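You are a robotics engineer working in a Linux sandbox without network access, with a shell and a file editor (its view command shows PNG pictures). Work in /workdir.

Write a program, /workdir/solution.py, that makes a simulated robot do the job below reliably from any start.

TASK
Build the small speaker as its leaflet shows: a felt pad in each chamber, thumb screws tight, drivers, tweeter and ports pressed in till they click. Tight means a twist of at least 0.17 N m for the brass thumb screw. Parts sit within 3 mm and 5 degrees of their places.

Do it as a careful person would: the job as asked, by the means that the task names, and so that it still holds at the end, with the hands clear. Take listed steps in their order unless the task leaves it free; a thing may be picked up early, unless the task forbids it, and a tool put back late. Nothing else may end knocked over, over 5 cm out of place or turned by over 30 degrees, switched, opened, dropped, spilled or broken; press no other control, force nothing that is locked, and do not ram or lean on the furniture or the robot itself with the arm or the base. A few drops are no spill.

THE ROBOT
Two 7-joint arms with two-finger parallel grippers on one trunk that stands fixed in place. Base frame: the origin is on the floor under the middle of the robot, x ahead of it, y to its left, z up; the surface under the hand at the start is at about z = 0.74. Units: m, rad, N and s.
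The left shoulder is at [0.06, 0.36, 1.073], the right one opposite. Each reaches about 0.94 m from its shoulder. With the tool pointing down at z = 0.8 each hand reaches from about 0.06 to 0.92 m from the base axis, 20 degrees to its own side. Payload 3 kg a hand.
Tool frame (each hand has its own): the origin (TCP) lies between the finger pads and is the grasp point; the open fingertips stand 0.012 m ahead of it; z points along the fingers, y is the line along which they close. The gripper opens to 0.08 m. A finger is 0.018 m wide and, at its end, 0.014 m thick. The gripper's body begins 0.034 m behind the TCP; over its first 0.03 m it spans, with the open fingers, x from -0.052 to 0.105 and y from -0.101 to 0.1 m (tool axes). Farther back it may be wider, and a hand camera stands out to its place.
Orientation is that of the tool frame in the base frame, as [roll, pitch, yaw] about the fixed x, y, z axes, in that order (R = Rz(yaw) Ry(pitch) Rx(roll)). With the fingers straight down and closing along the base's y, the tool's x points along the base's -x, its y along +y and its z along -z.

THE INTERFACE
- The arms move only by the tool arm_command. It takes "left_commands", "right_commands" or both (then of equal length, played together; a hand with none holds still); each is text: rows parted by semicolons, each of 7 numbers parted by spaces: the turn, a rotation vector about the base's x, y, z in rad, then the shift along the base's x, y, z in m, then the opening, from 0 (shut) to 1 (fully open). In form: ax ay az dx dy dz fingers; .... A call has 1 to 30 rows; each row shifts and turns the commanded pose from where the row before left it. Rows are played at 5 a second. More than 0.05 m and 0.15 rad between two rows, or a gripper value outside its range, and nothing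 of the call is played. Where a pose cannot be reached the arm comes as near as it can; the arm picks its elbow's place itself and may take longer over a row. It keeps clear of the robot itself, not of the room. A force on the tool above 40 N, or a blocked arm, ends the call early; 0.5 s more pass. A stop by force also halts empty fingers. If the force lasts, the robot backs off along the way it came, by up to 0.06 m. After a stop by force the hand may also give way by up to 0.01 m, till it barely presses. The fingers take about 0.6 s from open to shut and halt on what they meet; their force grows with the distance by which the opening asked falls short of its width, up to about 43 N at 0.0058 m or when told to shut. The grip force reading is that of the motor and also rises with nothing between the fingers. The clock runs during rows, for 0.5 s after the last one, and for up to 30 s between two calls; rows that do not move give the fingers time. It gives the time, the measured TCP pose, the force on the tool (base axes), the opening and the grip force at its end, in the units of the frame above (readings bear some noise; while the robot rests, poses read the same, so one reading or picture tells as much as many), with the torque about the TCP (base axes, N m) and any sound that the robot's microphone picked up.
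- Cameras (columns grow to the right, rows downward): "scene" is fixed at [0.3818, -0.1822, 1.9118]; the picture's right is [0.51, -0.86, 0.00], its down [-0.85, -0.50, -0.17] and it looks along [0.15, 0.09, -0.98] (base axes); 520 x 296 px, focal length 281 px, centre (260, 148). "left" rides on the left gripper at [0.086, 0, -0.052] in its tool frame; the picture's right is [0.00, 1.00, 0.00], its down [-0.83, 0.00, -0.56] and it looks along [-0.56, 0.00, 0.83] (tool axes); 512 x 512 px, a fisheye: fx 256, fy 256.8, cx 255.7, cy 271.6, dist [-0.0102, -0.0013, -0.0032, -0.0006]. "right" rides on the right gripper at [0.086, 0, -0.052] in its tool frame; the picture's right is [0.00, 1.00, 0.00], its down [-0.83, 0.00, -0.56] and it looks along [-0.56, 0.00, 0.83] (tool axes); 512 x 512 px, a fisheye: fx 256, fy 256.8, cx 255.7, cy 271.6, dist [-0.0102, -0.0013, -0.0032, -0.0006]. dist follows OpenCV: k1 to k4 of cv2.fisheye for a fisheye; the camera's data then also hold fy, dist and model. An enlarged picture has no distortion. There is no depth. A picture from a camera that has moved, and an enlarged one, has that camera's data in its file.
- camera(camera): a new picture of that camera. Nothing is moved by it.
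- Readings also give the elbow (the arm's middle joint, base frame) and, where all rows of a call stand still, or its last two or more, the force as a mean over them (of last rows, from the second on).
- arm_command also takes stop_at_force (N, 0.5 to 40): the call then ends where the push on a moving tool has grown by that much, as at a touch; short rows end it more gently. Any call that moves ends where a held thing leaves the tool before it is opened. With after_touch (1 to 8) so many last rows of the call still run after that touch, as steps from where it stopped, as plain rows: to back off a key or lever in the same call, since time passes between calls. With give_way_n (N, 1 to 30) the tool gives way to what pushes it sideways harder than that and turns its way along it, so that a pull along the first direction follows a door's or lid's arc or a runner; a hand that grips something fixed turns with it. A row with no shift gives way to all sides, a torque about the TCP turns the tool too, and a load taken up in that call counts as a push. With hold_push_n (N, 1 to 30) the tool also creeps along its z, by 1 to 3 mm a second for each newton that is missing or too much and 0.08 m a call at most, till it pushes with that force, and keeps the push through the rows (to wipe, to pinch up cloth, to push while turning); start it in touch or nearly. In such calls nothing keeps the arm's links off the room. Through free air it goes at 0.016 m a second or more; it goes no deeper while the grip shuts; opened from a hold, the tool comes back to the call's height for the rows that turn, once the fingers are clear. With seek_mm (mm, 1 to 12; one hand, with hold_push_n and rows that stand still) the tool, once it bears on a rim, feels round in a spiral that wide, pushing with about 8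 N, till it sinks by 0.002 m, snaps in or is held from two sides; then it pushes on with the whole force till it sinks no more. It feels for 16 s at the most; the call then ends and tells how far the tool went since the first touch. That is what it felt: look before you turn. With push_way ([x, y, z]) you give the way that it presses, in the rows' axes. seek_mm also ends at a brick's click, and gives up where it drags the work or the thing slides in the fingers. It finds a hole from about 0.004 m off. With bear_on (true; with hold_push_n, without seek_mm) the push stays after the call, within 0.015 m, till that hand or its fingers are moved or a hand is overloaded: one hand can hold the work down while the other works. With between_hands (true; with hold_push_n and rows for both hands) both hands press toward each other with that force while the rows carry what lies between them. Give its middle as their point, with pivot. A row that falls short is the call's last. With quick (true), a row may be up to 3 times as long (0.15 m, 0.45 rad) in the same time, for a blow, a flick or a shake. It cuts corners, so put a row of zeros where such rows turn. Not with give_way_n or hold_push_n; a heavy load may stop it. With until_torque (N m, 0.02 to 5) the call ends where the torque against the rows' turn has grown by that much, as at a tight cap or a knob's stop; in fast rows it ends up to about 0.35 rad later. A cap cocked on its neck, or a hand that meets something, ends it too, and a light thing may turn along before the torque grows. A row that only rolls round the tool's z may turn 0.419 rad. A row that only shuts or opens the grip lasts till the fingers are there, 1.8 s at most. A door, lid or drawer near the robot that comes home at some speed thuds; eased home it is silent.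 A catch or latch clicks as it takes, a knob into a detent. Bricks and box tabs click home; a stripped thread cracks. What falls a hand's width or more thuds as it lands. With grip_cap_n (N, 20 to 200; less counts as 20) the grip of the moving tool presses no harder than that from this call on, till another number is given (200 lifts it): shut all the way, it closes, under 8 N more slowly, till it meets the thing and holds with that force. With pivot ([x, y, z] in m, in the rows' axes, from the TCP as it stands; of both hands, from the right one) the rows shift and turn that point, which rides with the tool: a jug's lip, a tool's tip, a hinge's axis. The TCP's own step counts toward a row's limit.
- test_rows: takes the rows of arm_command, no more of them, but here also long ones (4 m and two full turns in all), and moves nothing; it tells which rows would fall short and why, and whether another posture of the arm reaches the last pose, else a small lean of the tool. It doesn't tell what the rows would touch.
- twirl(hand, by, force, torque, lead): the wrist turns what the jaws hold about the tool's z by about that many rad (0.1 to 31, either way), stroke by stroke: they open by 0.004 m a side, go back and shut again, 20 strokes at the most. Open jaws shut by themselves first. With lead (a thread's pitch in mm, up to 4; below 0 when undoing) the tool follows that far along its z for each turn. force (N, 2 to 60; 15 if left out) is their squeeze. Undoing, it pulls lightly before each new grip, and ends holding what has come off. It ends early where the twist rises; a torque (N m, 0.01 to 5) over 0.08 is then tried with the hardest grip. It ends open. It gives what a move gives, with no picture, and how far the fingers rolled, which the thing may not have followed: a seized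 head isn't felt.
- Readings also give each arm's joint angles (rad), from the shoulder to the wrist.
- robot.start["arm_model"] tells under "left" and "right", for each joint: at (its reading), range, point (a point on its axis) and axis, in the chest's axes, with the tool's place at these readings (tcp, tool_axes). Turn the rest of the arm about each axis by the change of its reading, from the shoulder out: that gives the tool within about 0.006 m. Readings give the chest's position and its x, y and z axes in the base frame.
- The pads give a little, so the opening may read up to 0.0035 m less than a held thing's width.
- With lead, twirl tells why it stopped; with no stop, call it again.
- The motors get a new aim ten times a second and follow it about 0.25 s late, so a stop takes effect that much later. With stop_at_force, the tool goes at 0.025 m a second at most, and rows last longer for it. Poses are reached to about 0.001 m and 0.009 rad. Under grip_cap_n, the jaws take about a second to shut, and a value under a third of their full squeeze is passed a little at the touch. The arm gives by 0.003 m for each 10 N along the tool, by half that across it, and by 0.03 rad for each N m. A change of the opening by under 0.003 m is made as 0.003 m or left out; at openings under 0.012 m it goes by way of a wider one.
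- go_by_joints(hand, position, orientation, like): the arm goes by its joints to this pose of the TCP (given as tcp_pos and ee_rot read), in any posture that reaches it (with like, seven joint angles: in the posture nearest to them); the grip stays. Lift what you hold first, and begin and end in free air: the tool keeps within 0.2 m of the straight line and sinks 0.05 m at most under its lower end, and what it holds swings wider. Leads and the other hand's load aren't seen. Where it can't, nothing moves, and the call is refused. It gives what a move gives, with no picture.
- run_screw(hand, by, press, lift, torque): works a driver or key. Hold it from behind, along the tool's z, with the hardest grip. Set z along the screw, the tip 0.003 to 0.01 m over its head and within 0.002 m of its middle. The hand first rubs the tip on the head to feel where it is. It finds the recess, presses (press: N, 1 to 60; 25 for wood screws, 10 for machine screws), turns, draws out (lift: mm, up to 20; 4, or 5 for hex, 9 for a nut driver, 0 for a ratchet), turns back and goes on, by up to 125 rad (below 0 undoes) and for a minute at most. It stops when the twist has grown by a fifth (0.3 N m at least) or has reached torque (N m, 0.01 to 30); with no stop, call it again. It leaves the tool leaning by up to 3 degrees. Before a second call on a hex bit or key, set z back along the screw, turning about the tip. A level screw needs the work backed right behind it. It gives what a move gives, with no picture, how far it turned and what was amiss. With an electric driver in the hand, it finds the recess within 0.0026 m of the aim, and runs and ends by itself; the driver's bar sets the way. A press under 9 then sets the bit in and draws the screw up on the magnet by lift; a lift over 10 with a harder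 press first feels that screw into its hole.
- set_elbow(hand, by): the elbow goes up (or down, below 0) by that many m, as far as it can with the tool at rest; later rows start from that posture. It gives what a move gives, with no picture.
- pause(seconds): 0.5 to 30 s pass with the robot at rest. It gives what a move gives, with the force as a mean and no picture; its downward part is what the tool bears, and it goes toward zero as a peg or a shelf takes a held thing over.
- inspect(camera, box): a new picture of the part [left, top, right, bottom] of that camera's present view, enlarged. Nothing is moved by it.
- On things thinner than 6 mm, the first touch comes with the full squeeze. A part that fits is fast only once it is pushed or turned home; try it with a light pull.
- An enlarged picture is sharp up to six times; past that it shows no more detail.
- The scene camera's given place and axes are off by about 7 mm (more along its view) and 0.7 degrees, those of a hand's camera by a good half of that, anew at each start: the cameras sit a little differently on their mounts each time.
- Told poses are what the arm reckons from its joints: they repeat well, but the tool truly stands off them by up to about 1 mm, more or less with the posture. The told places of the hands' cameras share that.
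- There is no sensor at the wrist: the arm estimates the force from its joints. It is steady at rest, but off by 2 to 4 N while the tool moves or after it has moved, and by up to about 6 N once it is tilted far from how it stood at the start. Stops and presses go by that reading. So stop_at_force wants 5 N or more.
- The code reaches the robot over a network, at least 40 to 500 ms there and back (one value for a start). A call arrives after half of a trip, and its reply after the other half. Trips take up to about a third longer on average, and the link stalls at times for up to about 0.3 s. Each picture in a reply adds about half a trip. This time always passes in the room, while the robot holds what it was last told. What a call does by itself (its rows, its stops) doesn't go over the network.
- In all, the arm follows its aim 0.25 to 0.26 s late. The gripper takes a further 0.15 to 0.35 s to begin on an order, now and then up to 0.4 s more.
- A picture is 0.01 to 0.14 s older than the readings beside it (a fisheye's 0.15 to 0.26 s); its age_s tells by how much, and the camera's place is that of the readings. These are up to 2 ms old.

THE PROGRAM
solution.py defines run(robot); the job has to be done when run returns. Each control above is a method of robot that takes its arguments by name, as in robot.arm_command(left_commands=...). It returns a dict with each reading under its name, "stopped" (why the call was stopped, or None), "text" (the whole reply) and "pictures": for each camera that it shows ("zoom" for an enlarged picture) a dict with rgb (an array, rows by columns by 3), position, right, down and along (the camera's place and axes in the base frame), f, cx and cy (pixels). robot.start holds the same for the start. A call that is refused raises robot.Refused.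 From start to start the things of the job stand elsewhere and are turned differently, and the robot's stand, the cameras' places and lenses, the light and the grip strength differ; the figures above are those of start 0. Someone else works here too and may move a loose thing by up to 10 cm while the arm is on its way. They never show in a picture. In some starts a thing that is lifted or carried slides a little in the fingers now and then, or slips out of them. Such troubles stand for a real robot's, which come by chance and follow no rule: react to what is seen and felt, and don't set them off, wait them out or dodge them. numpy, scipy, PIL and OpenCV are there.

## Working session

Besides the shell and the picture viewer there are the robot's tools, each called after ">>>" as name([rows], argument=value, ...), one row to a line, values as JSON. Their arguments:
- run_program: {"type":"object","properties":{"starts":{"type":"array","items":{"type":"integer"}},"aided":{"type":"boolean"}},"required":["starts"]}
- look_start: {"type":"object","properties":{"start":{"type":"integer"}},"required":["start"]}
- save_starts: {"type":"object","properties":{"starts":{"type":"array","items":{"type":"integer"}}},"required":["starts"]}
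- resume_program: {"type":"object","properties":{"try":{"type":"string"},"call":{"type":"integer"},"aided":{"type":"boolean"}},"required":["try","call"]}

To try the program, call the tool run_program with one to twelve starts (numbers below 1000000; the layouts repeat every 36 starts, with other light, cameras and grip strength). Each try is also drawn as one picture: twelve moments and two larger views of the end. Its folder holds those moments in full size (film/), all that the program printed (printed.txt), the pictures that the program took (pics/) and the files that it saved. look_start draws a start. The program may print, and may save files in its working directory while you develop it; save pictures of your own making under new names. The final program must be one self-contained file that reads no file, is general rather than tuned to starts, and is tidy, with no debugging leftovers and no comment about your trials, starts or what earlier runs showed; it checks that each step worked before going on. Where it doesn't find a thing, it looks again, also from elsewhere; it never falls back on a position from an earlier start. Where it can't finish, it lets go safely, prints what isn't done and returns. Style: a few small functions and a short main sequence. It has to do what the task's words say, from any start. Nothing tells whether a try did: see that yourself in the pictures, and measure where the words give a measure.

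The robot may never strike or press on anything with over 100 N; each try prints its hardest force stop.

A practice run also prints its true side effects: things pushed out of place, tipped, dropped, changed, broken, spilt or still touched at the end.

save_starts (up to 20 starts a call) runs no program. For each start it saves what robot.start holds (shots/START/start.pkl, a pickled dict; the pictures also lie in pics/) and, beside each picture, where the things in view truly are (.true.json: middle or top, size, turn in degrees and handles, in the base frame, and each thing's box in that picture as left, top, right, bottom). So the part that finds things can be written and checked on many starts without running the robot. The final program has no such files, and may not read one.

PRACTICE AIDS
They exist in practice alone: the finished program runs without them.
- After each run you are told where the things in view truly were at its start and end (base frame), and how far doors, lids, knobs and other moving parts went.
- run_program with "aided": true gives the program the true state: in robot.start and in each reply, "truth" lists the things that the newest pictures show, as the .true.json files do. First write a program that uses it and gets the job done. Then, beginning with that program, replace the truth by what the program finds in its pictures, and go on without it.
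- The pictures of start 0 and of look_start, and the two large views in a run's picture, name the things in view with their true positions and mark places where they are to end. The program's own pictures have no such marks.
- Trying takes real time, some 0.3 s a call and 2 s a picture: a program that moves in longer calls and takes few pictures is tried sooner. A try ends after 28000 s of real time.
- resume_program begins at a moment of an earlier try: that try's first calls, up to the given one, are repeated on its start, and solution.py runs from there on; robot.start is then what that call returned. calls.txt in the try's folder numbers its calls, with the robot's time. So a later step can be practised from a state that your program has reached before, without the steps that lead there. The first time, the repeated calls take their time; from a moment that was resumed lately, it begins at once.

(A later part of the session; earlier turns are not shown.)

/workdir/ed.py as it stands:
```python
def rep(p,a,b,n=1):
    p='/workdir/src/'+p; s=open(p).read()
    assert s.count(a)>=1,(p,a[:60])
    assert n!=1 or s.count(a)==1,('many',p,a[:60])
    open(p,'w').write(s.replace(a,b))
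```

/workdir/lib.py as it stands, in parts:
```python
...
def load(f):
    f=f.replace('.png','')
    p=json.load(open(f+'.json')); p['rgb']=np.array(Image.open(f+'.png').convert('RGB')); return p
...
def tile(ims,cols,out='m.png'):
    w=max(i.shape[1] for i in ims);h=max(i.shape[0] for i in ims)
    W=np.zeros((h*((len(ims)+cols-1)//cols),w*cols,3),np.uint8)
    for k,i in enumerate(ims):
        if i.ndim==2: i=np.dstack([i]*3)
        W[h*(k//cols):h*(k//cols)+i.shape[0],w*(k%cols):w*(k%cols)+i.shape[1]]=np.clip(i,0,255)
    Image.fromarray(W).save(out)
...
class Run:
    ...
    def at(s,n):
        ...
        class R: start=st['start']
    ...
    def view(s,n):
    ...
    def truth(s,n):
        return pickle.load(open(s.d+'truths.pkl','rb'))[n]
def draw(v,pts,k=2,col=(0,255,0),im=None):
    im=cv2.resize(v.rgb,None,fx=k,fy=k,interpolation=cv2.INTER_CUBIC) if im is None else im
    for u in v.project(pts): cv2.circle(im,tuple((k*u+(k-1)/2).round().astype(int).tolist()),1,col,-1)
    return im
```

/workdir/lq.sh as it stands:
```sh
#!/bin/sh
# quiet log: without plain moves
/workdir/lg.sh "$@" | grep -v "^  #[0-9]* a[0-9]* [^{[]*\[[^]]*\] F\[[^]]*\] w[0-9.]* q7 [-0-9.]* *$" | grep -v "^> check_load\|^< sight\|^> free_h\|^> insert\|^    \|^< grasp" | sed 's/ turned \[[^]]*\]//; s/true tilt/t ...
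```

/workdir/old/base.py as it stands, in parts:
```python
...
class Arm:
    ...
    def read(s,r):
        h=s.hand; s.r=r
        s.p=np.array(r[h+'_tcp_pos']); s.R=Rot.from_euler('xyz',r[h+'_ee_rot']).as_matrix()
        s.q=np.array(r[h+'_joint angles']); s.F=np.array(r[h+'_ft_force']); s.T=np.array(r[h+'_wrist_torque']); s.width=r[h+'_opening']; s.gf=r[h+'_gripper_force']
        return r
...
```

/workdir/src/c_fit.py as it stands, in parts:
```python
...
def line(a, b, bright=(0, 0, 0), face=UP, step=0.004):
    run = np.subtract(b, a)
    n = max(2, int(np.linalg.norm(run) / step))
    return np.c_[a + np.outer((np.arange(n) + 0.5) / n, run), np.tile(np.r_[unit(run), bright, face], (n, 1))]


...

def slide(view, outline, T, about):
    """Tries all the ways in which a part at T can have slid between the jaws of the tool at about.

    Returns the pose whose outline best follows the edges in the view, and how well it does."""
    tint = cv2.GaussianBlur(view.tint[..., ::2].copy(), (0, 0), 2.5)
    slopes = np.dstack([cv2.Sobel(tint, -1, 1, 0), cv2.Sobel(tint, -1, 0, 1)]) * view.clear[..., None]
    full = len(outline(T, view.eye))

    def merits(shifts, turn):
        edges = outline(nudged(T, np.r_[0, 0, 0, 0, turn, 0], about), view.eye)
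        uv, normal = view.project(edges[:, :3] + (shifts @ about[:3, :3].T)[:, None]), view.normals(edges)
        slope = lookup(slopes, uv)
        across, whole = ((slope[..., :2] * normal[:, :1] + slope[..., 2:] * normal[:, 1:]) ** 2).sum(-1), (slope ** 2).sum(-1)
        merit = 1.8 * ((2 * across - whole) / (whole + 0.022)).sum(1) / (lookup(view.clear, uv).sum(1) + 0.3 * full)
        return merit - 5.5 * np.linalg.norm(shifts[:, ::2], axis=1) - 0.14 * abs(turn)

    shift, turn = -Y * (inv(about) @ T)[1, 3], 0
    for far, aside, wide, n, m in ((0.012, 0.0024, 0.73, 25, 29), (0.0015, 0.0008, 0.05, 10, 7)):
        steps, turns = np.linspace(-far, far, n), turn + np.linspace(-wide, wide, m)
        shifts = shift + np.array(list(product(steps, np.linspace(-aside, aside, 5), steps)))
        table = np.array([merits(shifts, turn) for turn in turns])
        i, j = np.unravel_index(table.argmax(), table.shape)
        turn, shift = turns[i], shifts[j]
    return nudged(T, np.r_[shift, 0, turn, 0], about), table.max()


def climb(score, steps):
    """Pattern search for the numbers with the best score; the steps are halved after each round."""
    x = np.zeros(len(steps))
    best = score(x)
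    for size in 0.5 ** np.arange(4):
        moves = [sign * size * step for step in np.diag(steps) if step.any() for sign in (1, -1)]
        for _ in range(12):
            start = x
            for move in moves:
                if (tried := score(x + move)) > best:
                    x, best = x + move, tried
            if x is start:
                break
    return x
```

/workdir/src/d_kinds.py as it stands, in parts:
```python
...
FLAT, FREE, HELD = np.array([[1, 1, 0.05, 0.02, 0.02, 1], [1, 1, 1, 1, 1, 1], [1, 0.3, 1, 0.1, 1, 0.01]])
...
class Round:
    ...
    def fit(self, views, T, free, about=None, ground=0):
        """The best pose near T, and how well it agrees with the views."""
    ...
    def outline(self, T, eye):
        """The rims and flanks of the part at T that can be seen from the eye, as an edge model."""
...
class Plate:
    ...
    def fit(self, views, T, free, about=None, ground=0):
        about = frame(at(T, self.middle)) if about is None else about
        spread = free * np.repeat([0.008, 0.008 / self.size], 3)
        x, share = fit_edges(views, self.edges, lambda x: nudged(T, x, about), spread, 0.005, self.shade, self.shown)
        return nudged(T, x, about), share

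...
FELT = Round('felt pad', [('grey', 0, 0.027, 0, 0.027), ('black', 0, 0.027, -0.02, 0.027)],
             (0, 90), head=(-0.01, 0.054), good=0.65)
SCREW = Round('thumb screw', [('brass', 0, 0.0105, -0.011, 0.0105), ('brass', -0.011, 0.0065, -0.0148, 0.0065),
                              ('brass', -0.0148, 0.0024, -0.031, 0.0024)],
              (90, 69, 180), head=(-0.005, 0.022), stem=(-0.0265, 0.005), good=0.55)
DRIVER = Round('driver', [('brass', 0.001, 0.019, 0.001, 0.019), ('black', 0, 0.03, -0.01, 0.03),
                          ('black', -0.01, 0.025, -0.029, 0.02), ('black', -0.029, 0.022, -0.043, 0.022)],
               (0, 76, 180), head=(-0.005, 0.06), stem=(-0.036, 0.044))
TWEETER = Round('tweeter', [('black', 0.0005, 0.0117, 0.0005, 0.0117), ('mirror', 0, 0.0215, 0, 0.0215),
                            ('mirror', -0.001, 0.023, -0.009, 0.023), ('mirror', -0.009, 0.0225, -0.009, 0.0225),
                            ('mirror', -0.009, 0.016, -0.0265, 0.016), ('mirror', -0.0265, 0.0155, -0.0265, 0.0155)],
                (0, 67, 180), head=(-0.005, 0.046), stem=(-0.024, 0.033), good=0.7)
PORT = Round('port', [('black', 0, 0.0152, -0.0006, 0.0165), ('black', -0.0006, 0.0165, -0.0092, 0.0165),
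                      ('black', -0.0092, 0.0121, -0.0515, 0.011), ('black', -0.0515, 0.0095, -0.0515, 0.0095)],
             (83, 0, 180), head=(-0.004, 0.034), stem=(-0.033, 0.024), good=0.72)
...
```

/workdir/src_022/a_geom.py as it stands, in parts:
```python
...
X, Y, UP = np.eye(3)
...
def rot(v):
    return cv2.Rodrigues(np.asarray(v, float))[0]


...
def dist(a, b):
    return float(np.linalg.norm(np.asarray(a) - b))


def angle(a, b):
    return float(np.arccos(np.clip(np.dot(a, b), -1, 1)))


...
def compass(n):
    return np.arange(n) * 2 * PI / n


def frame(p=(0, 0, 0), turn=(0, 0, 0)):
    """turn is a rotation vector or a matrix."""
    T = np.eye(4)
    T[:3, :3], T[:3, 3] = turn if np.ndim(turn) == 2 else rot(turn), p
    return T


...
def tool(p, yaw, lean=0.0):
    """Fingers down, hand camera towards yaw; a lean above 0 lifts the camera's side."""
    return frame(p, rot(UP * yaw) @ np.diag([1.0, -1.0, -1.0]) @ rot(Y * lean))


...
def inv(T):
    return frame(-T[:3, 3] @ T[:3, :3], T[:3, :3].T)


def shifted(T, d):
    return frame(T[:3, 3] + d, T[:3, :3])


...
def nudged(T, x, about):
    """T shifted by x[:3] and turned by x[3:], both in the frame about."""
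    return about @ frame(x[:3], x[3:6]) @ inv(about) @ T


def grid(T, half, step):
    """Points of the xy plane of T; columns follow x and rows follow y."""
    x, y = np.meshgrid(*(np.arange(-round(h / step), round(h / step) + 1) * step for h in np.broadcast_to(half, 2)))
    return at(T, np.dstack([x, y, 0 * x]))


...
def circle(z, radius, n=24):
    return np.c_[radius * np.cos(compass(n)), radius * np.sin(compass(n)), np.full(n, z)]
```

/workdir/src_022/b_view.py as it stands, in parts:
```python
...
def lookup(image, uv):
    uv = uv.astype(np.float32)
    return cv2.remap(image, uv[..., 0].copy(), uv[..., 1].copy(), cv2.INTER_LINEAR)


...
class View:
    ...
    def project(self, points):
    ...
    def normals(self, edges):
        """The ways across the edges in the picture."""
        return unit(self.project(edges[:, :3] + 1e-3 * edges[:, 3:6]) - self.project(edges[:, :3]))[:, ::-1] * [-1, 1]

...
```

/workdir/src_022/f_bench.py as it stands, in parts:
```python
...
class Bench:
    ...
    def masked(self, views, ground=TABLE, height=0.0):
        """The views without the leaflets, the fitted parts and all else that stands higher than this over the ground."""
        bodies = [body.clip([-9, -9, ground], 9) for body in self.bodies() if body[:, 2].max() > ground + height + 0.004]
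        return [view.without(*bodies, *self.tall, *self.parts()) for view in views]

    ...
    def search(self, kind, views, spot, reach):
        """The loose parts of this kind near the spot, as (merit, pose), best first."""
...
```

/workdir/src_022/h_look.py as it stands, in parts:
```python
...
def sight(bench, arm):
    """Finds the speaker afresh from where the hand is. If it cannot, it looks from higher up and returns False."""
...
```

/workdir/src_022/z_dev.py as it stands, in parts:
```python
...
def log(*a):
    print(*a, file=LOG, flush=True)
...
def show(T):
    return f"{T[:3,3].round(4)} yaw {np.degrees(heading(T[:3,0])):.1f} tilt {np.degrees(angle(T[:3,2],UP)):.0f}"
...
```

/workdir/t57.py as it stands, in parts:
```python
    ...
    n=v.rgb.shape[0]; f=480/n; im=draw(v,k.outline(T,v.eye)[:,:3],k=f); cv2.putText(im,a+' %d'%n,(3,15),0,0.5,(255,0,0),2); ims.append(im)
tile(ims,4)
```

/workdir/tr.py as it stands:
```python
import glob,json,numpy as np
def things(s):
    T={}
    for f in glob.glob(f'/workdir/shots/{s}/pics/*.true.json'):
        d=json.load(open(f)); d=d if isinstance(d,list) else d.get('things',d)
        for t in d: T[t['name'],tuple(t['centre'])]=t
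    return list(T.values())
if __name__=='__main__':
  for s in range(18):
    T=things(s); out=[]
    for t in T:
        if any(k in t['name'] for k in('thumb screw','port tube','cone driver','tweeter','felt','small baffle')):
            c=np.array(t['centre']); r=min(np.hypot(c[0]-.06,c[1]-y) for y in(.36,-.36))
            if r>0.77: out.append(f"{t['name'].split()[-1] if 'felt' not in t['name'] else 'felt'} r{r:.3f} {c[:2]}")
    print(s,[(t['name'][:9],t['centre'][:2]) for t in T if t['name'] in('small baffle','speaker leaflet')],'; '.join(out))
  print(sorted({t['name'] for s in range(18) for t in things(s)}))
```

View /workdir/m.png

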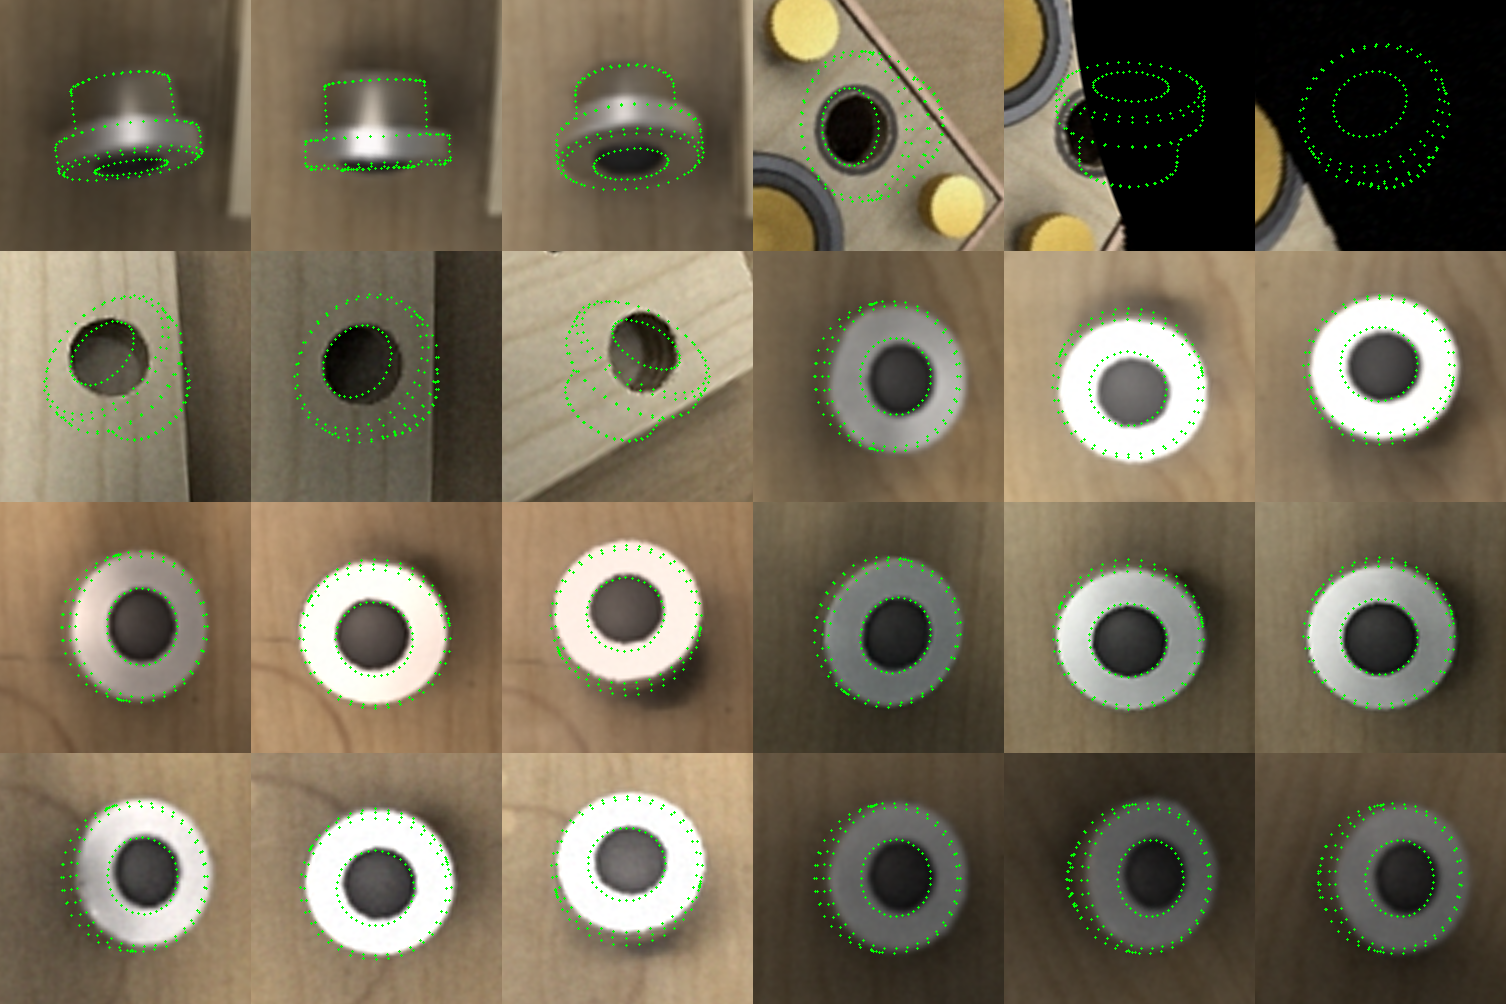

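```bash
cd /workdir && cat > t73.py <<'E'
from lib import *
K={k.name:k for k in (FELT,SCREW,DRIVER,TWEETER,PORT)}
C=[c for p in (0,1) for c in pickle.load(open(f'cande{p}.pkl','rb')) if 0.03 in c]
ims=[[],[]]
for i,(n,k) in enumerate(K.items()):
    L=[c for c in C if c['kind']==n]
    e=np.array([at(c['T'],k.middle)-c['truth'] for c in L])*1000; d=np.linalg.norm(e,axis=1); dt=np.array([abs(np.degrees(angle(c['T'][:3,2],UP))-c['tilt']) for c in L])
    if k is FELT: dt=np.minimum(dt,180-dt)
    ok=(d<5)&(dt<12); near=(d<20)&~ok
    for j,g in enumerate((0.03,0.15)):
        m=np.array([(c['merit'],c[g][0]) for c in L]); im=np.full((300,300,3),255,np.uint8)
        P=lambda a,b:(int((a-.25)*360),int(280-b*330))
        for t in np.arange(0,1.1,.1): cv2.line(im,P(t,-1),P(t,1),(220,)*3); cv2.line(im,P(0,t),P(1.2,t),(220,)*3); cv2.putText(im,'%.1f'%t,P(t,-.04),0,.3,(0,0,0)); cv2.putText(im,'%.1f'%t,P(.25,t),0,.3,(0,0,0))
        for p,a,b in zip(m,ok,near): cv2.circle(im,P(*p),2,(0,160,0) if a else (0,0,255) if b else (255,0,0),-1)
        cv2.putText(im,n,(40,15),0,.5,(0,0,0)); ims[j].append(im)
        e2=np.array([at(c[g][1],k.middle)-c['truth'] for c in L])*1000
        print(n,g,'colour rms',np.sqrt((e[ok,:2]**2).mean(0)).round(2),'mean',e[ok].mean(0).round(2),'edge rms',np.sqrt((e2[ok,:2]**2).mean(0)).round(2),e2[ok].mean(0).round(2))
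tile(ims[0]+ims[1],5)
E
python3 t73.py
```

```text
felt pad 0.03 colour rms [1.66 1.55] mean [ 0.08 -0.31  0.  ] edge rms [1.74 1.52] [-0.35 -0.08  0.  ]
felt pad 0.15 colour rms [1.66 1.55] mean [ 0.08 -0.31  0.  ] edge rms [1.73 1.49] [-0.32 -0.12  0.  ]
thumb screw 0.03 colour rms [1.18 1.1 ] mean [ 0.24 -0.17 -0.46] edge rms [1.14 1.13] [ 0.02 -0.05 -0.46]
thumb screw 0.15 colour rms [1.18 1.1 ] mean [ 0.24 -0.17 -0.46] edge rms [1.15 1.13] [ 0.03 -0.06 -0.46]
driver 0.03 colour rms [0.7  0.45] mean [ 0.17 -0.1  -0.5 ] edge rms [0.73 0.65] [-0.18  0.08 -0.5 ]
driver 0.15 colour rms [0.7  0.45] mean [ 0.17 -0.1  -0.5 ] edge rms [0.73 0.57] [-0.12  0.08 -0.5 ]
tweeter 0.03 colour rms [1.3  1.47] mean [-0.8  -1.1   0.31] edge rms [0.98 0.95] [ 0.18 -0.45  0.31]
tweeter 0.15 colour rms [1.3  1.47] mean [-0.8  -1.1   0.31] edge rms [0.94 0.94] [ 0.18 -0.44  0.31]
port 0.03 colour rms [0.82 1.05] mean [ 0.2  -0.12 -0.48] edge rms [0.93 1.07] [-0.25  0.32 -0.48]
port 0.15 colour rms [0.82 1.05] mean [ 0.2  -0.12 -0.48] edge rms [0.74 1.02] [-0.16  0.3  -0.48]
```

View /workdir/m.png

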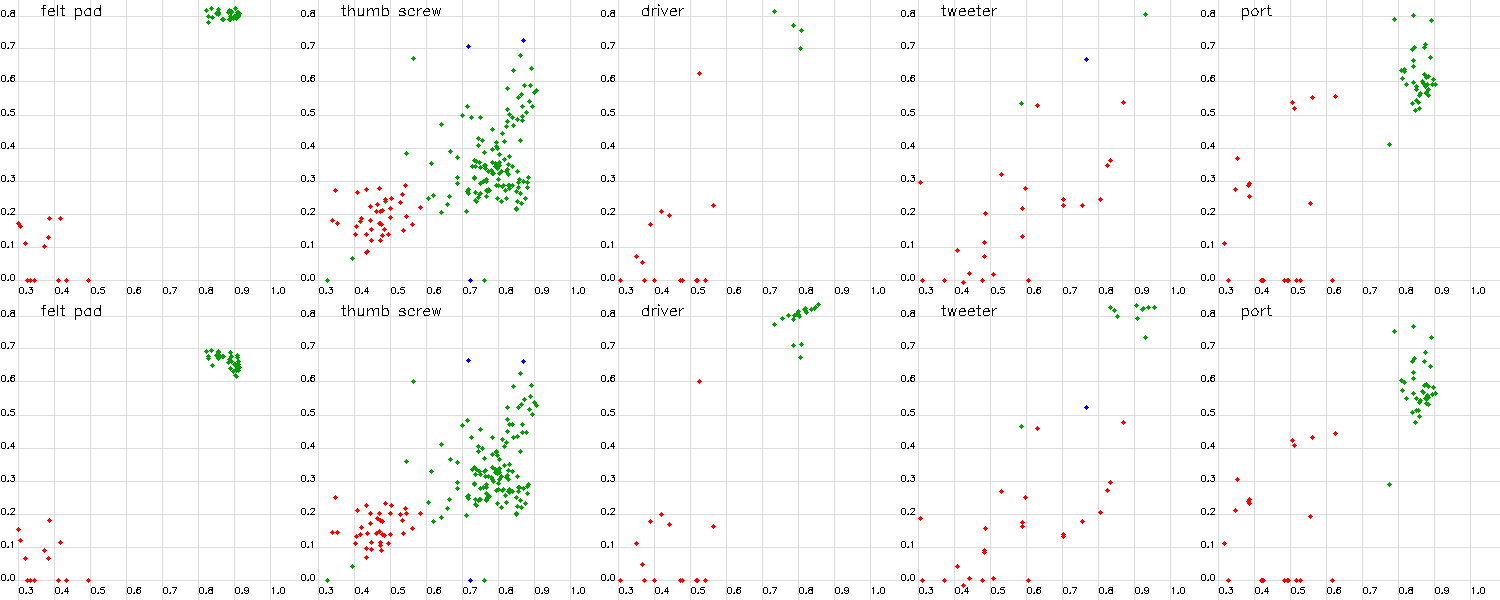

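```bash
cd /workdir && python3 - <<'E'
from tr import *
import collections
c=collections.Counter()
for s in range(18):
    for t in things(s):
        if any(k in t['name'] for k in ('screw','driver','tweeter','port t','felt')): c[t['name'],t['tilt'],t['centre'][2]]+=1
print(c)
E
python3 - <<'E'
from ed import rep
s=open('/workdir/src/c_fit.py').read()
a=s.index("def slide("); b=s.index("def climb(")
s=s[:a]+'''class Contours:
    """The edges in a view, blurred by so many pixels; those fainter than given count little."""

    def __init__(self, view, blur, faint):
        tint, self.view, self.faint = cv2.GaussianBlur(view.tint[..., ::2].copy(), (0, 0), blur), view, faint
        self.slopes = np.dstack([cv2.Sobel(tint, -1, 1, 0), cv2.Sobel(tint, -1, 0, 1)]) * view.clear[..., None]

    def match(self, edges, shifts):
        """For each shift of an edge model: how many of its points lie along an edge, and how many are in sight."""
        uv, normal = self.view.project(edges[:, :3] + shifts[:, None]), self.view.normals(edges)
        slope = lookup(self.slopes, uv)
        across, whole = ((slope[..., :2] * normal[:, :1] + slope[..., 2:] * normal[:, 1:]) ** 2).sum(-1), (slope ** 2).sum(-1)
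        return ((2 * across - whole) / (whole + self.faint)).sum(1), lookup(self.view.clear, uv).sum(1)


def trace(views, outline, T):
    """The pose level with T whose outline best follows the edges in the views, and how well it does."""
    shifts = grid(frame(), 0.003, 0.0006).reshape(-1, 3)
    matches = [Contours(view, 0.7, 0.15).match(outline(T, view.eye), shifts) for view in views]
    hits, seen = np.sum(matches + [np.zeros((2, len(shifts)))], 0)
    merits = hits / (seen + 35) - 10 * np.linalg.norm(shifts, axis=1)
    return shifted(T, shifts[merits.argmax()]), merits.max()


def slide(view, outline, T, about):
    """Tries all the ways in which a part at T can have slid between the jaws of the tool at about.

    Returns the pose whose outline best follows the edges in the view, and how well it does."""
    contours, full = Contours(view, 2.5, 0.022), len(outline(T, view.eye))

    def merits(shifts, turn):
        hits, seen = contours.match(outline(nudged(T, np.r_[0, 0, 0, 0, turn, 0], about), view.eye), shifts @ about[:3, :3].T)
        return 1.8 * hits / (seen + 0.3 * full) - 5.5 * np.linalg.norm(shifts[:, ::2], axis=1) - 0.14 * abs(turn)

    shift, turn = -Y * (inv(about) @ T)[1, 3], 0
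    for far, aside, wide, n, m in ((0.012, 0.0024, 0.73, 25, 29), (0.0015, 0.0008, 0.05, 10, 7)):
        steps, turns = np.linspace(-far, far, n), turn + np.linspace(-wide, wide, m)
        shifts = shift + np.array(list(product(steps, np.linspace(-aside, aside, 5), steps)))
        table = np.array([merits(shifts, turn) for turn in turns])
        i, j = np.unravel_index(table.argmax(), table.shape)
        turn, shift = turns[i], shifts[j]
    return nudged(T, np.r_[shift, 0, turn, 0], about), table.max()


'''+s[b:]
open('/workdir/src/c_fit.py','w').write(s)
E
W=210 ./lq.sh 022 4 255 345 | head -60
```

```text
Counter({('brass thumb screw', 90, 0.751): 71, ('felt pad', 0, 0.75): 54, ('cone driver', 0, 0.762): 36, ('port tube', 83, 0.755): 35, ('dome tweeter', 0, 0.753): 18, ('brass thumb screw', 2, 0.764): 1, ('port tube', 83, 0.754): 1})
  fit sight baffle merit 0.09 moved [ 0.8 -1.3  0.4] [err [ -0.7  -4.3 -15.6] tt 6 yaw 93.0]
  fit sight baffle merit 0.12 moved [-3.9  2.   0.8] [err [ -0.4  -2.  -14.2] tt 5 yaw 91.0]
  fit sight baffle merit 0.12 moved [0.4 3.3 1.3] [err [  6.9  -1.7 -11.7] tt 5 yaw 90.0]
  #267 a10 t1049.8 L p[0.6314,0.2038,0.8925] F[-1.1,-0.7,2.1] w0.0 q7 1.422  [heard: thud,stopped in row 8 (left hand): the held thing left the tool]
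!! insert: the thumb screw slipped out
> finished [ 0.131 -0.041  0.019]
  fit sight baffle merit 0.14 moved [-0.7  4.3  0.6] [err [ -6.2 -13.7   0.6] tt 0 yaw 89.0]
  fit sight baffle merit 0.17 moved [-3.3  2.7 -0.5] [err [ -8.7 -15.3  -0.5] tt 0 yaw 89.0]
  fit sight baffle merit 0.11 moved [-0.5  0.7 -0.2] [err [ -6.  -17.3  -0.2] tt 0 yaw 89.0]
  fit hover thumb screw merit 0.92 moved [ 9.3 14.6 -0. ] [err [-2.5 -0.2  0.6] tt 0 yaw -16.0]
< finished 7s False
> fetch ===== thumb screw (4 to go) after call 281
< search 2s thumb screw 0.58 [0.642 0.219 0.854] t0 | 0.35 [0.715 0.021 0.773] t90 | 0.00 [0.824 0.064 0.773] t90 | -0.56 [0.746 0.015 0.749] t90 | -0.59 [0.498 0.329 0.781] t69 | -0.81 [0.496 0.335 0.778] t90
< locate 3s [0.6423 0.2187 0.8538] yaw 0.0 tilt 0 [err [-0.7 -0.3 -4.2] tt 0 yaw -16.0]
< plan 1s left final True w 0.022 lean 0 cam 180
  fit pick thumb screw merit 0.87 moved [3.8 0.  0. ] [err [ 3.1 -0.3 -4.2] tt 0 yaw -16.0]
  #291 a10 t1100.3 L p[0.646,0.2186,0.8548] F[-0.5,-0.8,1.4] w0.0418 q7 0.328 {saf: 8} 
  fit sight baffle merit 0.11 moved [-2.  -0.3  0.7] [err [  0.5  -4.3 -19.3] tt 7 yaw 91.0]
  fit sight baffle merit 0.08 moved [ 3.3 -1.2  1.2] [err [  6.8  -3.2 -16.8] tt 6 yaw 91.0]
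  fit sight baffle merit 0.09 moved [-3.7  0.6  0.5] [err [  2.8  -1.4 -15.5] tt 5 yaw 90.0]
  fit sight baffle merit 0.10 moved [-1.9  1.1  0.5] [err [  7.6  -1.9 -13.5] tt 5 yaw 89.0]
!! insert: the thumb screw does not go into its seat
> lay_down 
  #310 a30 t1144.8 L p[0.5196,0.0895,1.0148] F[0.2,0.2,0.8] w0.0 q7 0.398  [heard: thud,stopped in row 19 (left hand): the held thing left the tool]
!! lay_down: the thumb screw slipped out
> fetch ===== thumb screw (4 to go) after call 310
< search 2s thumb screw 0.70 [0.627 0.135 0.854] t0 | -0.66 [ 0.666 -0.072  0.851] t90 | -0.67 [ 0.639 -0.089  0.854] t69 | -0.67 [ 0.658 -0.08   0.851] t90 | -0.68 [ 0.642 -0.095  0.837] t0
< locate 4s [0.6274 0.1345 0.8538] yaw 0.0 tilt 0 [err [ 0.4  0.5 -6.2] tt 5 yaw -39.0]
< plan 1s left final True w 0.022 lean 0 cam 180
  fit pick thumb screw merit 0.83 moved [ 4.9 -0.4  0. ] [err [ 5.3  0.2 -6.2] tt 5 yaw -39.0]
  #320 a10 t1167.8 L p[0.6312,0.134,0.8575] F[0.0,-0.2,2.1] w0.0422 q7 0.401 {saf: 8} [stopped in row 10 (left hand): TOUCH]
  fit sight baffle merit 0.04 moved [1.6 1.1 0.1] [err [ 20.2  -5.9 -19.9] tt 7 yaw 84.0]
  fit sight baffle merit 0.07 moved [-4.5  1.5  0.2] [err [ 16.   -5.5 -18.8] tt 6 yaw 83.0]
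  fit sight baffle merit 0.08 moved [-0.5  0.8 -0.7] [err [ 22.   -6.2 -17.7] tt 6 yaw 83.0]
  fit sight baffle merit 0.08 moved [-4.8  2.5 -0.5] [err [ 18.7  -4.5 -15.5] tt 6 yaw 82.0]
!! insert: the thumb screw does not go into its seat
> lay_down 
  #339 a30 t1213.7 L p[0.5222,0.0924,1.0101] F[-1.0,1.6,0.9] w0.0 q7 0.297  [heard: thud,stopped in row 20 (left hand): the held thing left the tool]
!! lay_down: the thumb screw slipped out
> fetch ===== thumb screw (4 to go) after call 339
< search 2s thumb screw 0.74 [0.583 0.118 0.854] t0 | -0.63 [ 0.666 -0.069  0.851] t90 | -0.66 [ 0.658 -0.078  0.851] t90 | -0.66 [ 0.641 -0.085  0.851] t90
< locate 4s [0.5826 0.1181 0.8538] yaw 0.0 tilt 0 [err [-1.4 -0.9 -4.2] tt 0 yaw -64.0]
< plan 1s left final True w 0.022 lean 0 cam 180
```

```bash
cd /workdir && python3 - <<'E'
import glob,re,collections
C=collections.Counter()
for d in sorted(glob.glob('runs/021_start*')+glob.glob('runs/022_start*')):
    k=None;seq=[];inf=False
    for l in open(d+'/log.txt'):
        if m:=re.match(r'> fetch ===== (.*?) \(',l): k=m[1]
        if l.startswith('> finished'): seq=[];inf=True
        if 'snap' in l or 'click' in l:
            if not inf: C[k,'outside',re.search(r"heard: [a-z ,]*",l)[0] if 'heard' in l else l[150:260]]+=1
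        if inf and (m:=re.search(r"'hold_push_n': (\d+)",l)): seq.append(m[1]+('s' if 'snap' in l else ''))
        if l.startswith('< finished'):
            inf=False
            if k in('driver','tweeter','port'): C[k,' '.join(seq),l.split()[-1]]+=1
        if 'over 40' in l or 'leant' in l or 'force on the tool' in l and 'as was asked' not in l: print(d[5:],k,l.split(' || ')[0][:260].strip())
for k,v in sorted(C.items()): print(k,v)
E
grep -h "fit hover" runs/02[12]_*/log.txt | sed 's/turned \[[^]]*\]//' | awk '{k=$3; if(k=="thumb"){m=$6}else{m=$5}; print k,m}' | sort -k1,1 -k2,2n | awk '{a[$1]=a[$1]" "$2} END{for(k in a) print k, substr(a[k],1,170)}'
```

```text
021_start1 felt pad #103 arm_c2 t297.8 L p[0.5547,0.1098,0.8372] F[0.2,2.0,6.3] w0.049 q7 -0.463  ['stopped in row 1 (left hand): the force on the tool passed its limit at 40 N (the readings are from after the stop)']
021_start6 felt pad #150 arm_c2 t406.3 L p[0.7649,0.4348,0.7589] F[0.3,-0.5,5.4] w0.0384 q7 -0.115  ['stopped in row 2 (left hand): the force on the tool passed its limit at 40 N (the readings are from after the stop)']
021_start6 thumb screw #392 go_by t1138.7 R p[0.5635,-0.2524,1.0378] F[0.6,3.0,1.4] w0.0317 q7 1.087  ['the right forearm leant on something,up to 106 N','hardest press of base,trunk or arm so far: 44 N','stopped (right hand): the arm was blocked (forearm on something outside)']
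021_start6 driver #606 arm_c10 t2033.3 R p[0.3942,0.1053,0.8615] F[-1.1,2.1,3.7] w0.0497 q7 -1.171 {'hold_push_n': 22} ['heard: snap','hardest press of base,trunk or arm so far: 44 N','stopped in row 4 (right hand): the force on the tool passed its limit at 40 N (the readings
021_start6 port #840 arm_c26 t2584.0 L p[0.644,0.1759,0.8055] F[-0.6,1.1,5.6] w0.0 q7 0.065  ['hardest press of base,trunk or arm so far: 44 N','stopped in row 26 (left hand): the force on the tool passed its limit at 43 N (the readings are from after the stop)']
022_start14 thumb screw #222 arm_c3 t615.5 R p[0.4186,-0.0112,0.8971] F[0.0,-1.4,-0.5] w0.0252 q7 -1.269  ['the right forearm leant on something,up to 51 N','stopped in row 3 (right hand): the arm was blocked (forearm on something outside)']
022_start14 thumb screw #223 arm_c3 t616.5 R p[0.4175,-0.0196,0.9092] F[0.5,-1.0,-0.3] w0.0252 q7 -1.258  ['the right forearm leant on something,up to 68 N','stopped in row 3 (right hand): the arm was blocked (forearm on something outside)']
022_start14 thumb screw #224 arm_c2 t617.8 R p[0.4167,-0.019,0.913] F[1.0,-0.7,-0.4] w0.0252 q7 -1.248  ['the right forearm leant on something,up to 18 N','stopped in row 2 (right hand): the arm was blocked']
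022_start14 thumb screw #225 arm_c30 t624.5 L p[0.4202,0.0793,0.7854] F[1.1,-1.2,0.1] w0.0205 q7 -2.717 {'stop_at_force': 6} ['the right forearm leant on something,up to 9 N']
022_start14 thumb screw #228 arm_c3 t629.4 L p[0.4212,0.1141,0.8075] F[1.7,-2.1,0.0] w0.0317 q7 -2.688  ['the right forearm leant on something,up to 9 N']
022_start14 thumb screw #229 arm_c2 t630.7 R p[0.4154,-0.0177,0.9167] F[2.0,-1.1,-1.0] w0.0252 q7 -1.243  ['the right forearm leant on something,up to 15 N']
022_start14 thumb screw #230 arm_c3 t633.0 L p[0.422,0.1491,0.8438] F[1.2,-1.6,-0.2] w0.0317 q7 -2.601  ['the right forearm leant on something,up to 21 N']
022_start14 thumb screw #231 arm_c3 t633.8 R p[0.415,-0.0175,0.9173] F[1.8,-0.7,-1.0] w0.0252 q7 -1.241  ['the right forearm leant on something,up to 31 N','stopped in row 2 (right hand): the arm was blocked (forearm on something outside)']
022_start14 thumb screw #232 arm_c30 t640.7 L p[0.434,0.349,1.191] F[1.4,0.1,-0.8] w0.0317 q7 -0.316  ['the right forearm leant on something,up to 20 N']
022_start14 thumb screw #233 arm_c12 t643.7 L p[0.32,0.4001,1.299] F[0.7,0.6,-1.2] w0.0317 q7 -0.01  ['the right forearm leant on something,up to 17 N']
022_start14 thumb screw #234 arm_c2 t644.8 R p[0.4149,-0.0173,0.9174] F[1.0,-1.1,-1.1] w0.0252 q7 -1.241  ['the right forearm leant on something,up to 15 N']
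022_start14 thumb screw #235 arm_c3 t645.7 R p[0.4147,-0.0173,0.9177] F[1.3,-1.2,-1.3] w0.0252 q7 -1.239  ['the right forearm leant on something,up to 24 N','stopped in row 2 (right hand): the arm was blocked (forearm on something outside)']
022_start14 thumb screw #237 arm_c3 t647.9 R p[0.4141,-0.0169,0.919] F[0.8,-0.5,-0.7] w0.0252 q7 -1.236  ['the right forearm leant on something,up to 28 N','stopped in row 2 (right hand): the arm was blocked (forearm on something outside)']
022_start14 thumb screw #239 arm_c3 t650.2 R p[0.4137,-0.0167,0.9198] F[0.4,-1.0,-0.6] w0.0252 q7 -1.234  ['the right forearm leant on something,up to 23 N','stopped in row 2 (right hand): the arm was blocked']
022_start14 thumb screw #241 arm_c3 t652.5 R p[0.4135,-0.0166,0.9203] F[0.2,-0.8,-0.3] w0.0252 q7 -1.234  ['the right forearm leant on something,up to 16 N','stopped in row 2 (right hand): the arm was blocked (forearm on something outside)']
022_start17 port #552 arm_c3 t2080.7 R p[0.439,-0.3523,0.8804] F[4.6,-3.6,1.1] w0.0444 q7 -2.59  ['the right wrist leant on something,up to 44 N','stopped in row 3 (right hand): the arm was blocked']
022_start17 port #553 arm_c3 t2081.8 R p[0.4361,-0.3518,0.883] F[3.3,-2.3,4.4] w0.0444 q7 -2.585  ['the right wrist leant on something,up to 20 N','stopped in row 2 (right hand): the arm was blocked (hand on something outside)']
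022_start2 port #631 arm_c2 t2182.7 L p[0.5546,0.0092,0.8899] F[-0.1,0.9,2.1] w0.0322 q7 0.14 {'hold_push_n': 8,'seek_mm': 4,'push_way': [0,0,-1]} ['the left tool went since the first touch: [0.0007,-0.0025,-0.0032]','stopped in row 2 (left hand): the force on the tool pass
022_start2 port #643 arm_c2 t2211.2 L p[0.5548,0.0101,0.8684] F[-0.8,-0.6,0.2] w0.0357 q7 0.094  ['stopped in row 1 (left hand): the force on the tool passed its limit at 40 N (the readings are from after the stop)']
022_start2 port #694 arm_c2 t2326.5 L p[0.3212,0.1032,0.8919] F[-1.1,0.3,1.3] w0.0322 q7 -1.473 {'hold_push_n': 8,'seek_mm': 4,'push_way': [0,0,-1]} ['the left tool went since the first touch: [0.0025,0.0025,-0.0003]','stopped in row 2 (left hand): the force on the tool pas
022_start2 port #700 arm_c15 t2334.5 L p[0.3198,0.0997,0.8919] F[-0.8,0.0,0.0] w0.0322 q7 -1.48 {'stop_at_force': 8} ['stopped in row 6 (left hand): the force on the tool passed its limit at 40 N (the readings are from after the stop)']
022_start2 port #701 arm_c2 t2336.6 L p[0.3211,0.1009,0.892] F[-2.2,1.0,4.2] w0.0322 q7 -1.482 {'hold_push_n': 8,'seek_mm': 4,'push_way': [0,0,-1]} ['the left tool went since the first touch: [0.0013,0.0011,0.0]','stopped in row 2 (left hand): the force on the tool passed i
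022_start2 port #708 arm_c2 t2346.8 L p[0.3204,0.1012,0.8917] F[-1.2,0.7,0.0] w0.0322 q7 -1.475 {'hold_push_n': 8,'seek_mm': 4,'push_way': [0,0,-1]} ['the left tool went since the first touch: [0.0019,-0.0001,0.0]','stopped in row 2 (left hand): the force on the tool passed
022_start2 port #715 arm_c2 t2358.8 L p[0.3199,0.1047,0.8917] F[-1.3,1.1,1.5] w0.0322 q7 -1.482 {'hold_push_n': 8,'seek_mm': 4,'push_way': [0,0,-1]} ['the left tool went since the first touch: [-0.0012,0.0022,0.0]','stopped in row 2 (left hand): the force on the tool passed
022_start2 port #766 arm_c2 t2488.2 L p[0.325,0.1017,0.892] F[-1.0,0.2,2.2] w0.0324 q7 -1.293 {'hold_push_n': 8,'seek_mm': 4,'push_way': [0,0,-1]} ['the left tool went since the first touch: [0.0034,0.0006,-0.0004]','stopped in row 2 (left hand): the force on the tool passe
022_start4 thumb screw #415 arm_c3 t1411.7 L p[0.4212,0.0763,0.9079] F[0.0,-1.8,2.1] w0.0422 q7 -2.601  ['stopped in row 2 (left hand): the force on the tool passed its limit at 40 N (the readings are from after the stop)']
022_start9 felt pad #110 arm_c2 t323.9 L p[0.4383,0.3375,0.7575] F[-1.1,-0.4,3.7] w0.0369 q7 -1.114  ['stopped in row 2 (left hand): the force on the tool passed its limit at 40 N (the readings are from after the stop)']
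('driver', '', 'False') 2
('driver', '12 22s', 'True') 18
('port', '12 22s', 'True') 12
('port', '12s', 'True') 1
('tweeter', '', 'False') 1
('tweeter', '12 22s', 'True') 8
driver  -0.20 -0.12 0.85 0.87 0.89 0.90 0.91 0.91 0.91 0.91 0.91 0.91 0.91 0.92 0.92 0.92 0.92 0.92 0.93 0.93
thumb  0.00 0.46 0.56 0.59 0.63 0.73 0.83 0.87 0.89 0.92 0.93 0.93 0.94 0.94 0.94 0.94 0.94 0.94 0.94 0.94 0.95 0.95 0.95 0.95 0.95 0.95 0.95 0.95 0.95 0.95 0.95 0.95 0.95 0.95
brace  0.17 0.21 0.45 0.47 0.47 0.49 0.50 0.50 0.53 0.53 0.53 0.54 0.54 0.54 0.54 0.54 0.55 0.56 0.56 0.58 0.59 0.59 0.59 0.59 0.60 0.60 0.62 0.62 0.63 0.63 0.63 0.64 0.64 0.64
baffle  0.80 0.86 0.87 0.89 0.90 0.90 0.91 0.92 0.93 0.94 0.94 0.95 0.99
port  0.84 0.85 0.85 0.86 0.86 0.86 0.87 0.88 0.89 0.89 0.92 0.95 0.97
tweeter  0.48 0.87 0.87 0.89 0.92 0.95 0.96 0.97 0.98
```

```bash
cd /workdir && cat > t74.py <<'E'
from lib import *
K={k.name:k for k in (FELT,SCREW,DRIVER,TWEETER,PORT)}
TN={'felt pad':'felt','thumb screw':'brass thumb screw','driver':'cone driver','tweeter':'dome tweeter','port':'port tube'}
C=[c for p in (0,1) for c in pickle.load(open(f'cande{p}.pkl','rb')) if 0.03 in c]; cur=None; R={}; done=set()
for c in C:
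    key=(c['run'],c['start'],c['ns'][0])
    if key in done: continue
    done.add(key)
    if cur!=key[:2]: r=Run(*key[:2]); cur=key[:2]
    n=min([n for n in r.files if n>c['ns'][-1]],default=0)
    if not n or r.files[n][1]!='inspect': continue
    k=K[c['kind']]; T=c[0.15][1]
    if dist(at(T,k.middle),c['truth'])>0.005: continue
    B=r.at(n); v=r.view(n)
    if dist(v.tool[:3,3],T[:3,3])>0.1: continue
    tt=[t for t in r.truth(n) if TN[k.name] in t['name']]; moved=min([dist(t['centre'],c['truth']) for t in tt],default=1)
    V=B.masked([v],at(T,k.points)[:,2].min(),0.8*k.length)
    m0=k.fit(V,T,0*FLAT)[1]; T2,m2=trace(V,k.outline,T); m1=k.fit(V,T2,0*FLAT)[1]
    off=[k.fit(V,shifted(T,0.008*rot(UP*a)[0]),0*FLAT)[1] for a in compass(4)]
    R.setdefault(k.name,[]).append((m0,m1,m2,max(off),moved,r.files[n][2]==r.files[c['ns'][0]][2],1000*dist((at(T,k.middle)-c['truth'])[:2],0),1000*dist((at(T2,k.middle)-c['truth'])[:2],0)))
for k,r in R.items():
    r=np.array(r); st=r[r[:,4]<0.002]
    print(k,len(st),'at T',np.percentile(st[:,0],[0,5,50]).round(2),'traced',np.percentile(st[:,1],[0,5,50]).round(2),'edge',np.percentile(st[:,2],[0,5,50]).round(2),'8mm off',np.percentile(st[:,3],[50,95]).round(2),'err',st[:,6:].mean(0).round(2),st[:,6:].max(0).round(1),'moved',r[r[:,4]>=0.002][:,[0,4]].round(2).tolist())
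E
time python3 t74.py
```

```text
felt pad 17 at T [0.   0.56 0.86] traced [0.   0.57 0.87] edge [0.   0.21 0.35] 8mm off [0.62 0.67] err [2.04 1.96] [3.1 3.1] moved [[-0.99, 0.07]]
thumb screw 75 at T [0.   0.13 0.73] traced [0.   0.41 0.9 ] edge [0.   0.08 0.26] 8mm off [0.14 0.48] err [1.4  2.22] [3.8 5. ] moved [[-1.0, 0.06], [-1.0, 0.05]]
driver 18 at T [0.62 0.68 0.79] traced [0.81 0.87 0.9 ] edge [0.5  0.52 0.58] 8mm off [0.42 0.52] err [0.67 1.76] [1.5 3.8] moved []
tweeter 10 at T [0.73 0.76 0.93] traced [0.69 0.78 0.95] edge [0.33 0.34 0.41] 8mm off [0.49 0.59] err [1.21 1.35] [2.5 2.1] moved []
port 35 at T [0.48 0.69 0.8 ] traced [0.47 0.73 0.83] edge [0.39 0.43 0.55] 8mm off [0.59 0.71] err [1.08 1.64] [3.3 3.4] moved []
real	0m26.409s
user	0m25.548s
sys	0m0.420s
```

```bash
cd /workdir && cat >> t74.py <<'E'
E
python3 - <<'E'
s=open('/workdir/t74.py').read()
s=s.replace("    off=[","""    m3=k.fit(V,T,FLAT)[1]
    if m3<0.62 and moved<0.002:
        print(key,n,k.name,show(T),round(m3,2)); im=(v.rgb*(0.45+0.55*V[0].clear[...,None])).astype(np.uint8); v.rgb=im; ims.append(cv2.resize(draw(v,k.outline(T,v.eye)[:,:3],k=1),(380,380)))
    continue
    off=[""").replace("cur=None;","cur=None; ims=[];")+"tile(ims,4)\n"
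open('/workdir/t75.py','w').write(s)
E
python3 t75.py
```

```text
(21, 13, 777) 783 port [ 0.8723 -0.2957  0.7575] yaw -117.88 z [ 0.475 -0.872  0.122] 0.6
(22, 10, 88) 94 felt pad [0.7731 0.2123 0.76  ] yaw 5.97 z [0. 0. 1.] 0.0
(22, 17, 263) 273 thumb screw [ 0.6467 -0.2173  0.7505] yaw 2.70 z [0.9   0.436 0.   ] 0.0
(22, 4, 397) 404 thumb screw [ 0.6512 -0.2396  0.7505] yaw -40.44 z [ 0.995 -0.104  0.   ] 0.0
(22, 11, 293) 299 thumb screw [ 0.5744 -0.2501  0.7505] yaw 134.37 z [-0.577  0.817  0.   ] 0.0
(22, 9, 423) 429 thumb screw [ 0.8776 -0.1316  0.7505] yaw -87.70 z [ 0.06  -0.998  0.   ] 0.47
```

View /workdir/m.png

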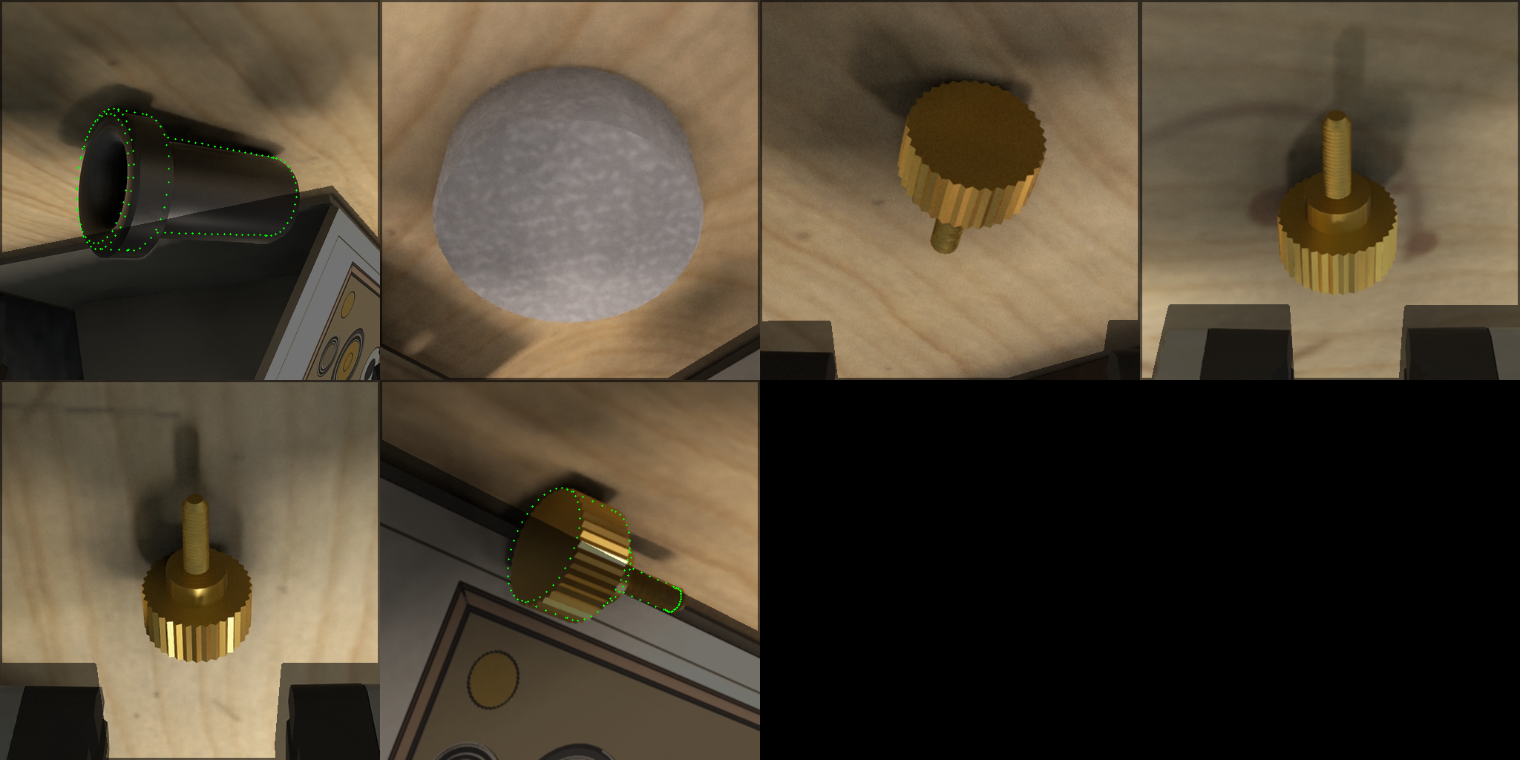

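```bash
cd /workdir && python3 - <<'E'
import glob,pickle,collections
C=collections.Counter()
for f in glob.glob('runs/0[12]*_start*/truths.pkl'):
    S=set()
    for n,L in pickle.load(open(f,'rb')).items():
        for t in L:
            if t['centre'][2]<0.775 and any(k in t['name'] for k in('thumb','cone d','dome','port t','felt','brace')) and 'rack' not in t['name']: S.add((t['name'],t['tilt'],t['centre'][2],round(t['centre'][0],2),round(t['centre'][1],2)))
    for s in S: C[s[:3]]+=1
print(sorted((k,v) for k,v in C.items()))
E
```

```text
[(('brass thumb screw', 2, 0.764), 1), (('brass thumb screw', 68, 0.748), 13), (('brass thumb screw', 90, 0.751), 189), (('brass thumb screw', 180, 0.756), 12), (('cone driver', 0, 0.762), 91), (('dome tweeter', 0, 0.753), 38), (('dome tweeter', 5, 0.755), 1), (('dome tweeter', 66, 0.759), 3), (('felt pad', 0, 0.75), 125), (('felt pad', 0, 0.759), 101), (('felt pad', 5, 0.764), 2), (('felt pad', 5, 0.765), 1), (('felt pad', 5, 0.767), 1), (('felt pad', 5, 0.771), 1), (('felt pad', 5, 0.773), 3), (('felt pad', 5, 0.774), 1), (('felt pad', 6, 0.765), 2), (('felt pad', 6, 0.766), 2), (('felt pad', 6, 0.767), 3), (('felt pad', 6, 0.774), 2), (('felt pad', 7, 0.767), 2), (('felt pad', 7, 0.768), 1), (('felt pad', 171, 0.773), 2), (('felt pad', 172, 0.77), 1), (('felt pad', 173, 0.77), 1), (('felt pad', 175, 0.77), 1), (('felt pad', 180, 0.767), 1), (('nylon thumb nut', 0, 0.748), 14), (('port tube', 83, 0.015), 1), (('port tube', 83, 0.754), 7), (('port tube', 83, 0.755), 92), (('port tube', 180, 0.765), 1)]
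```

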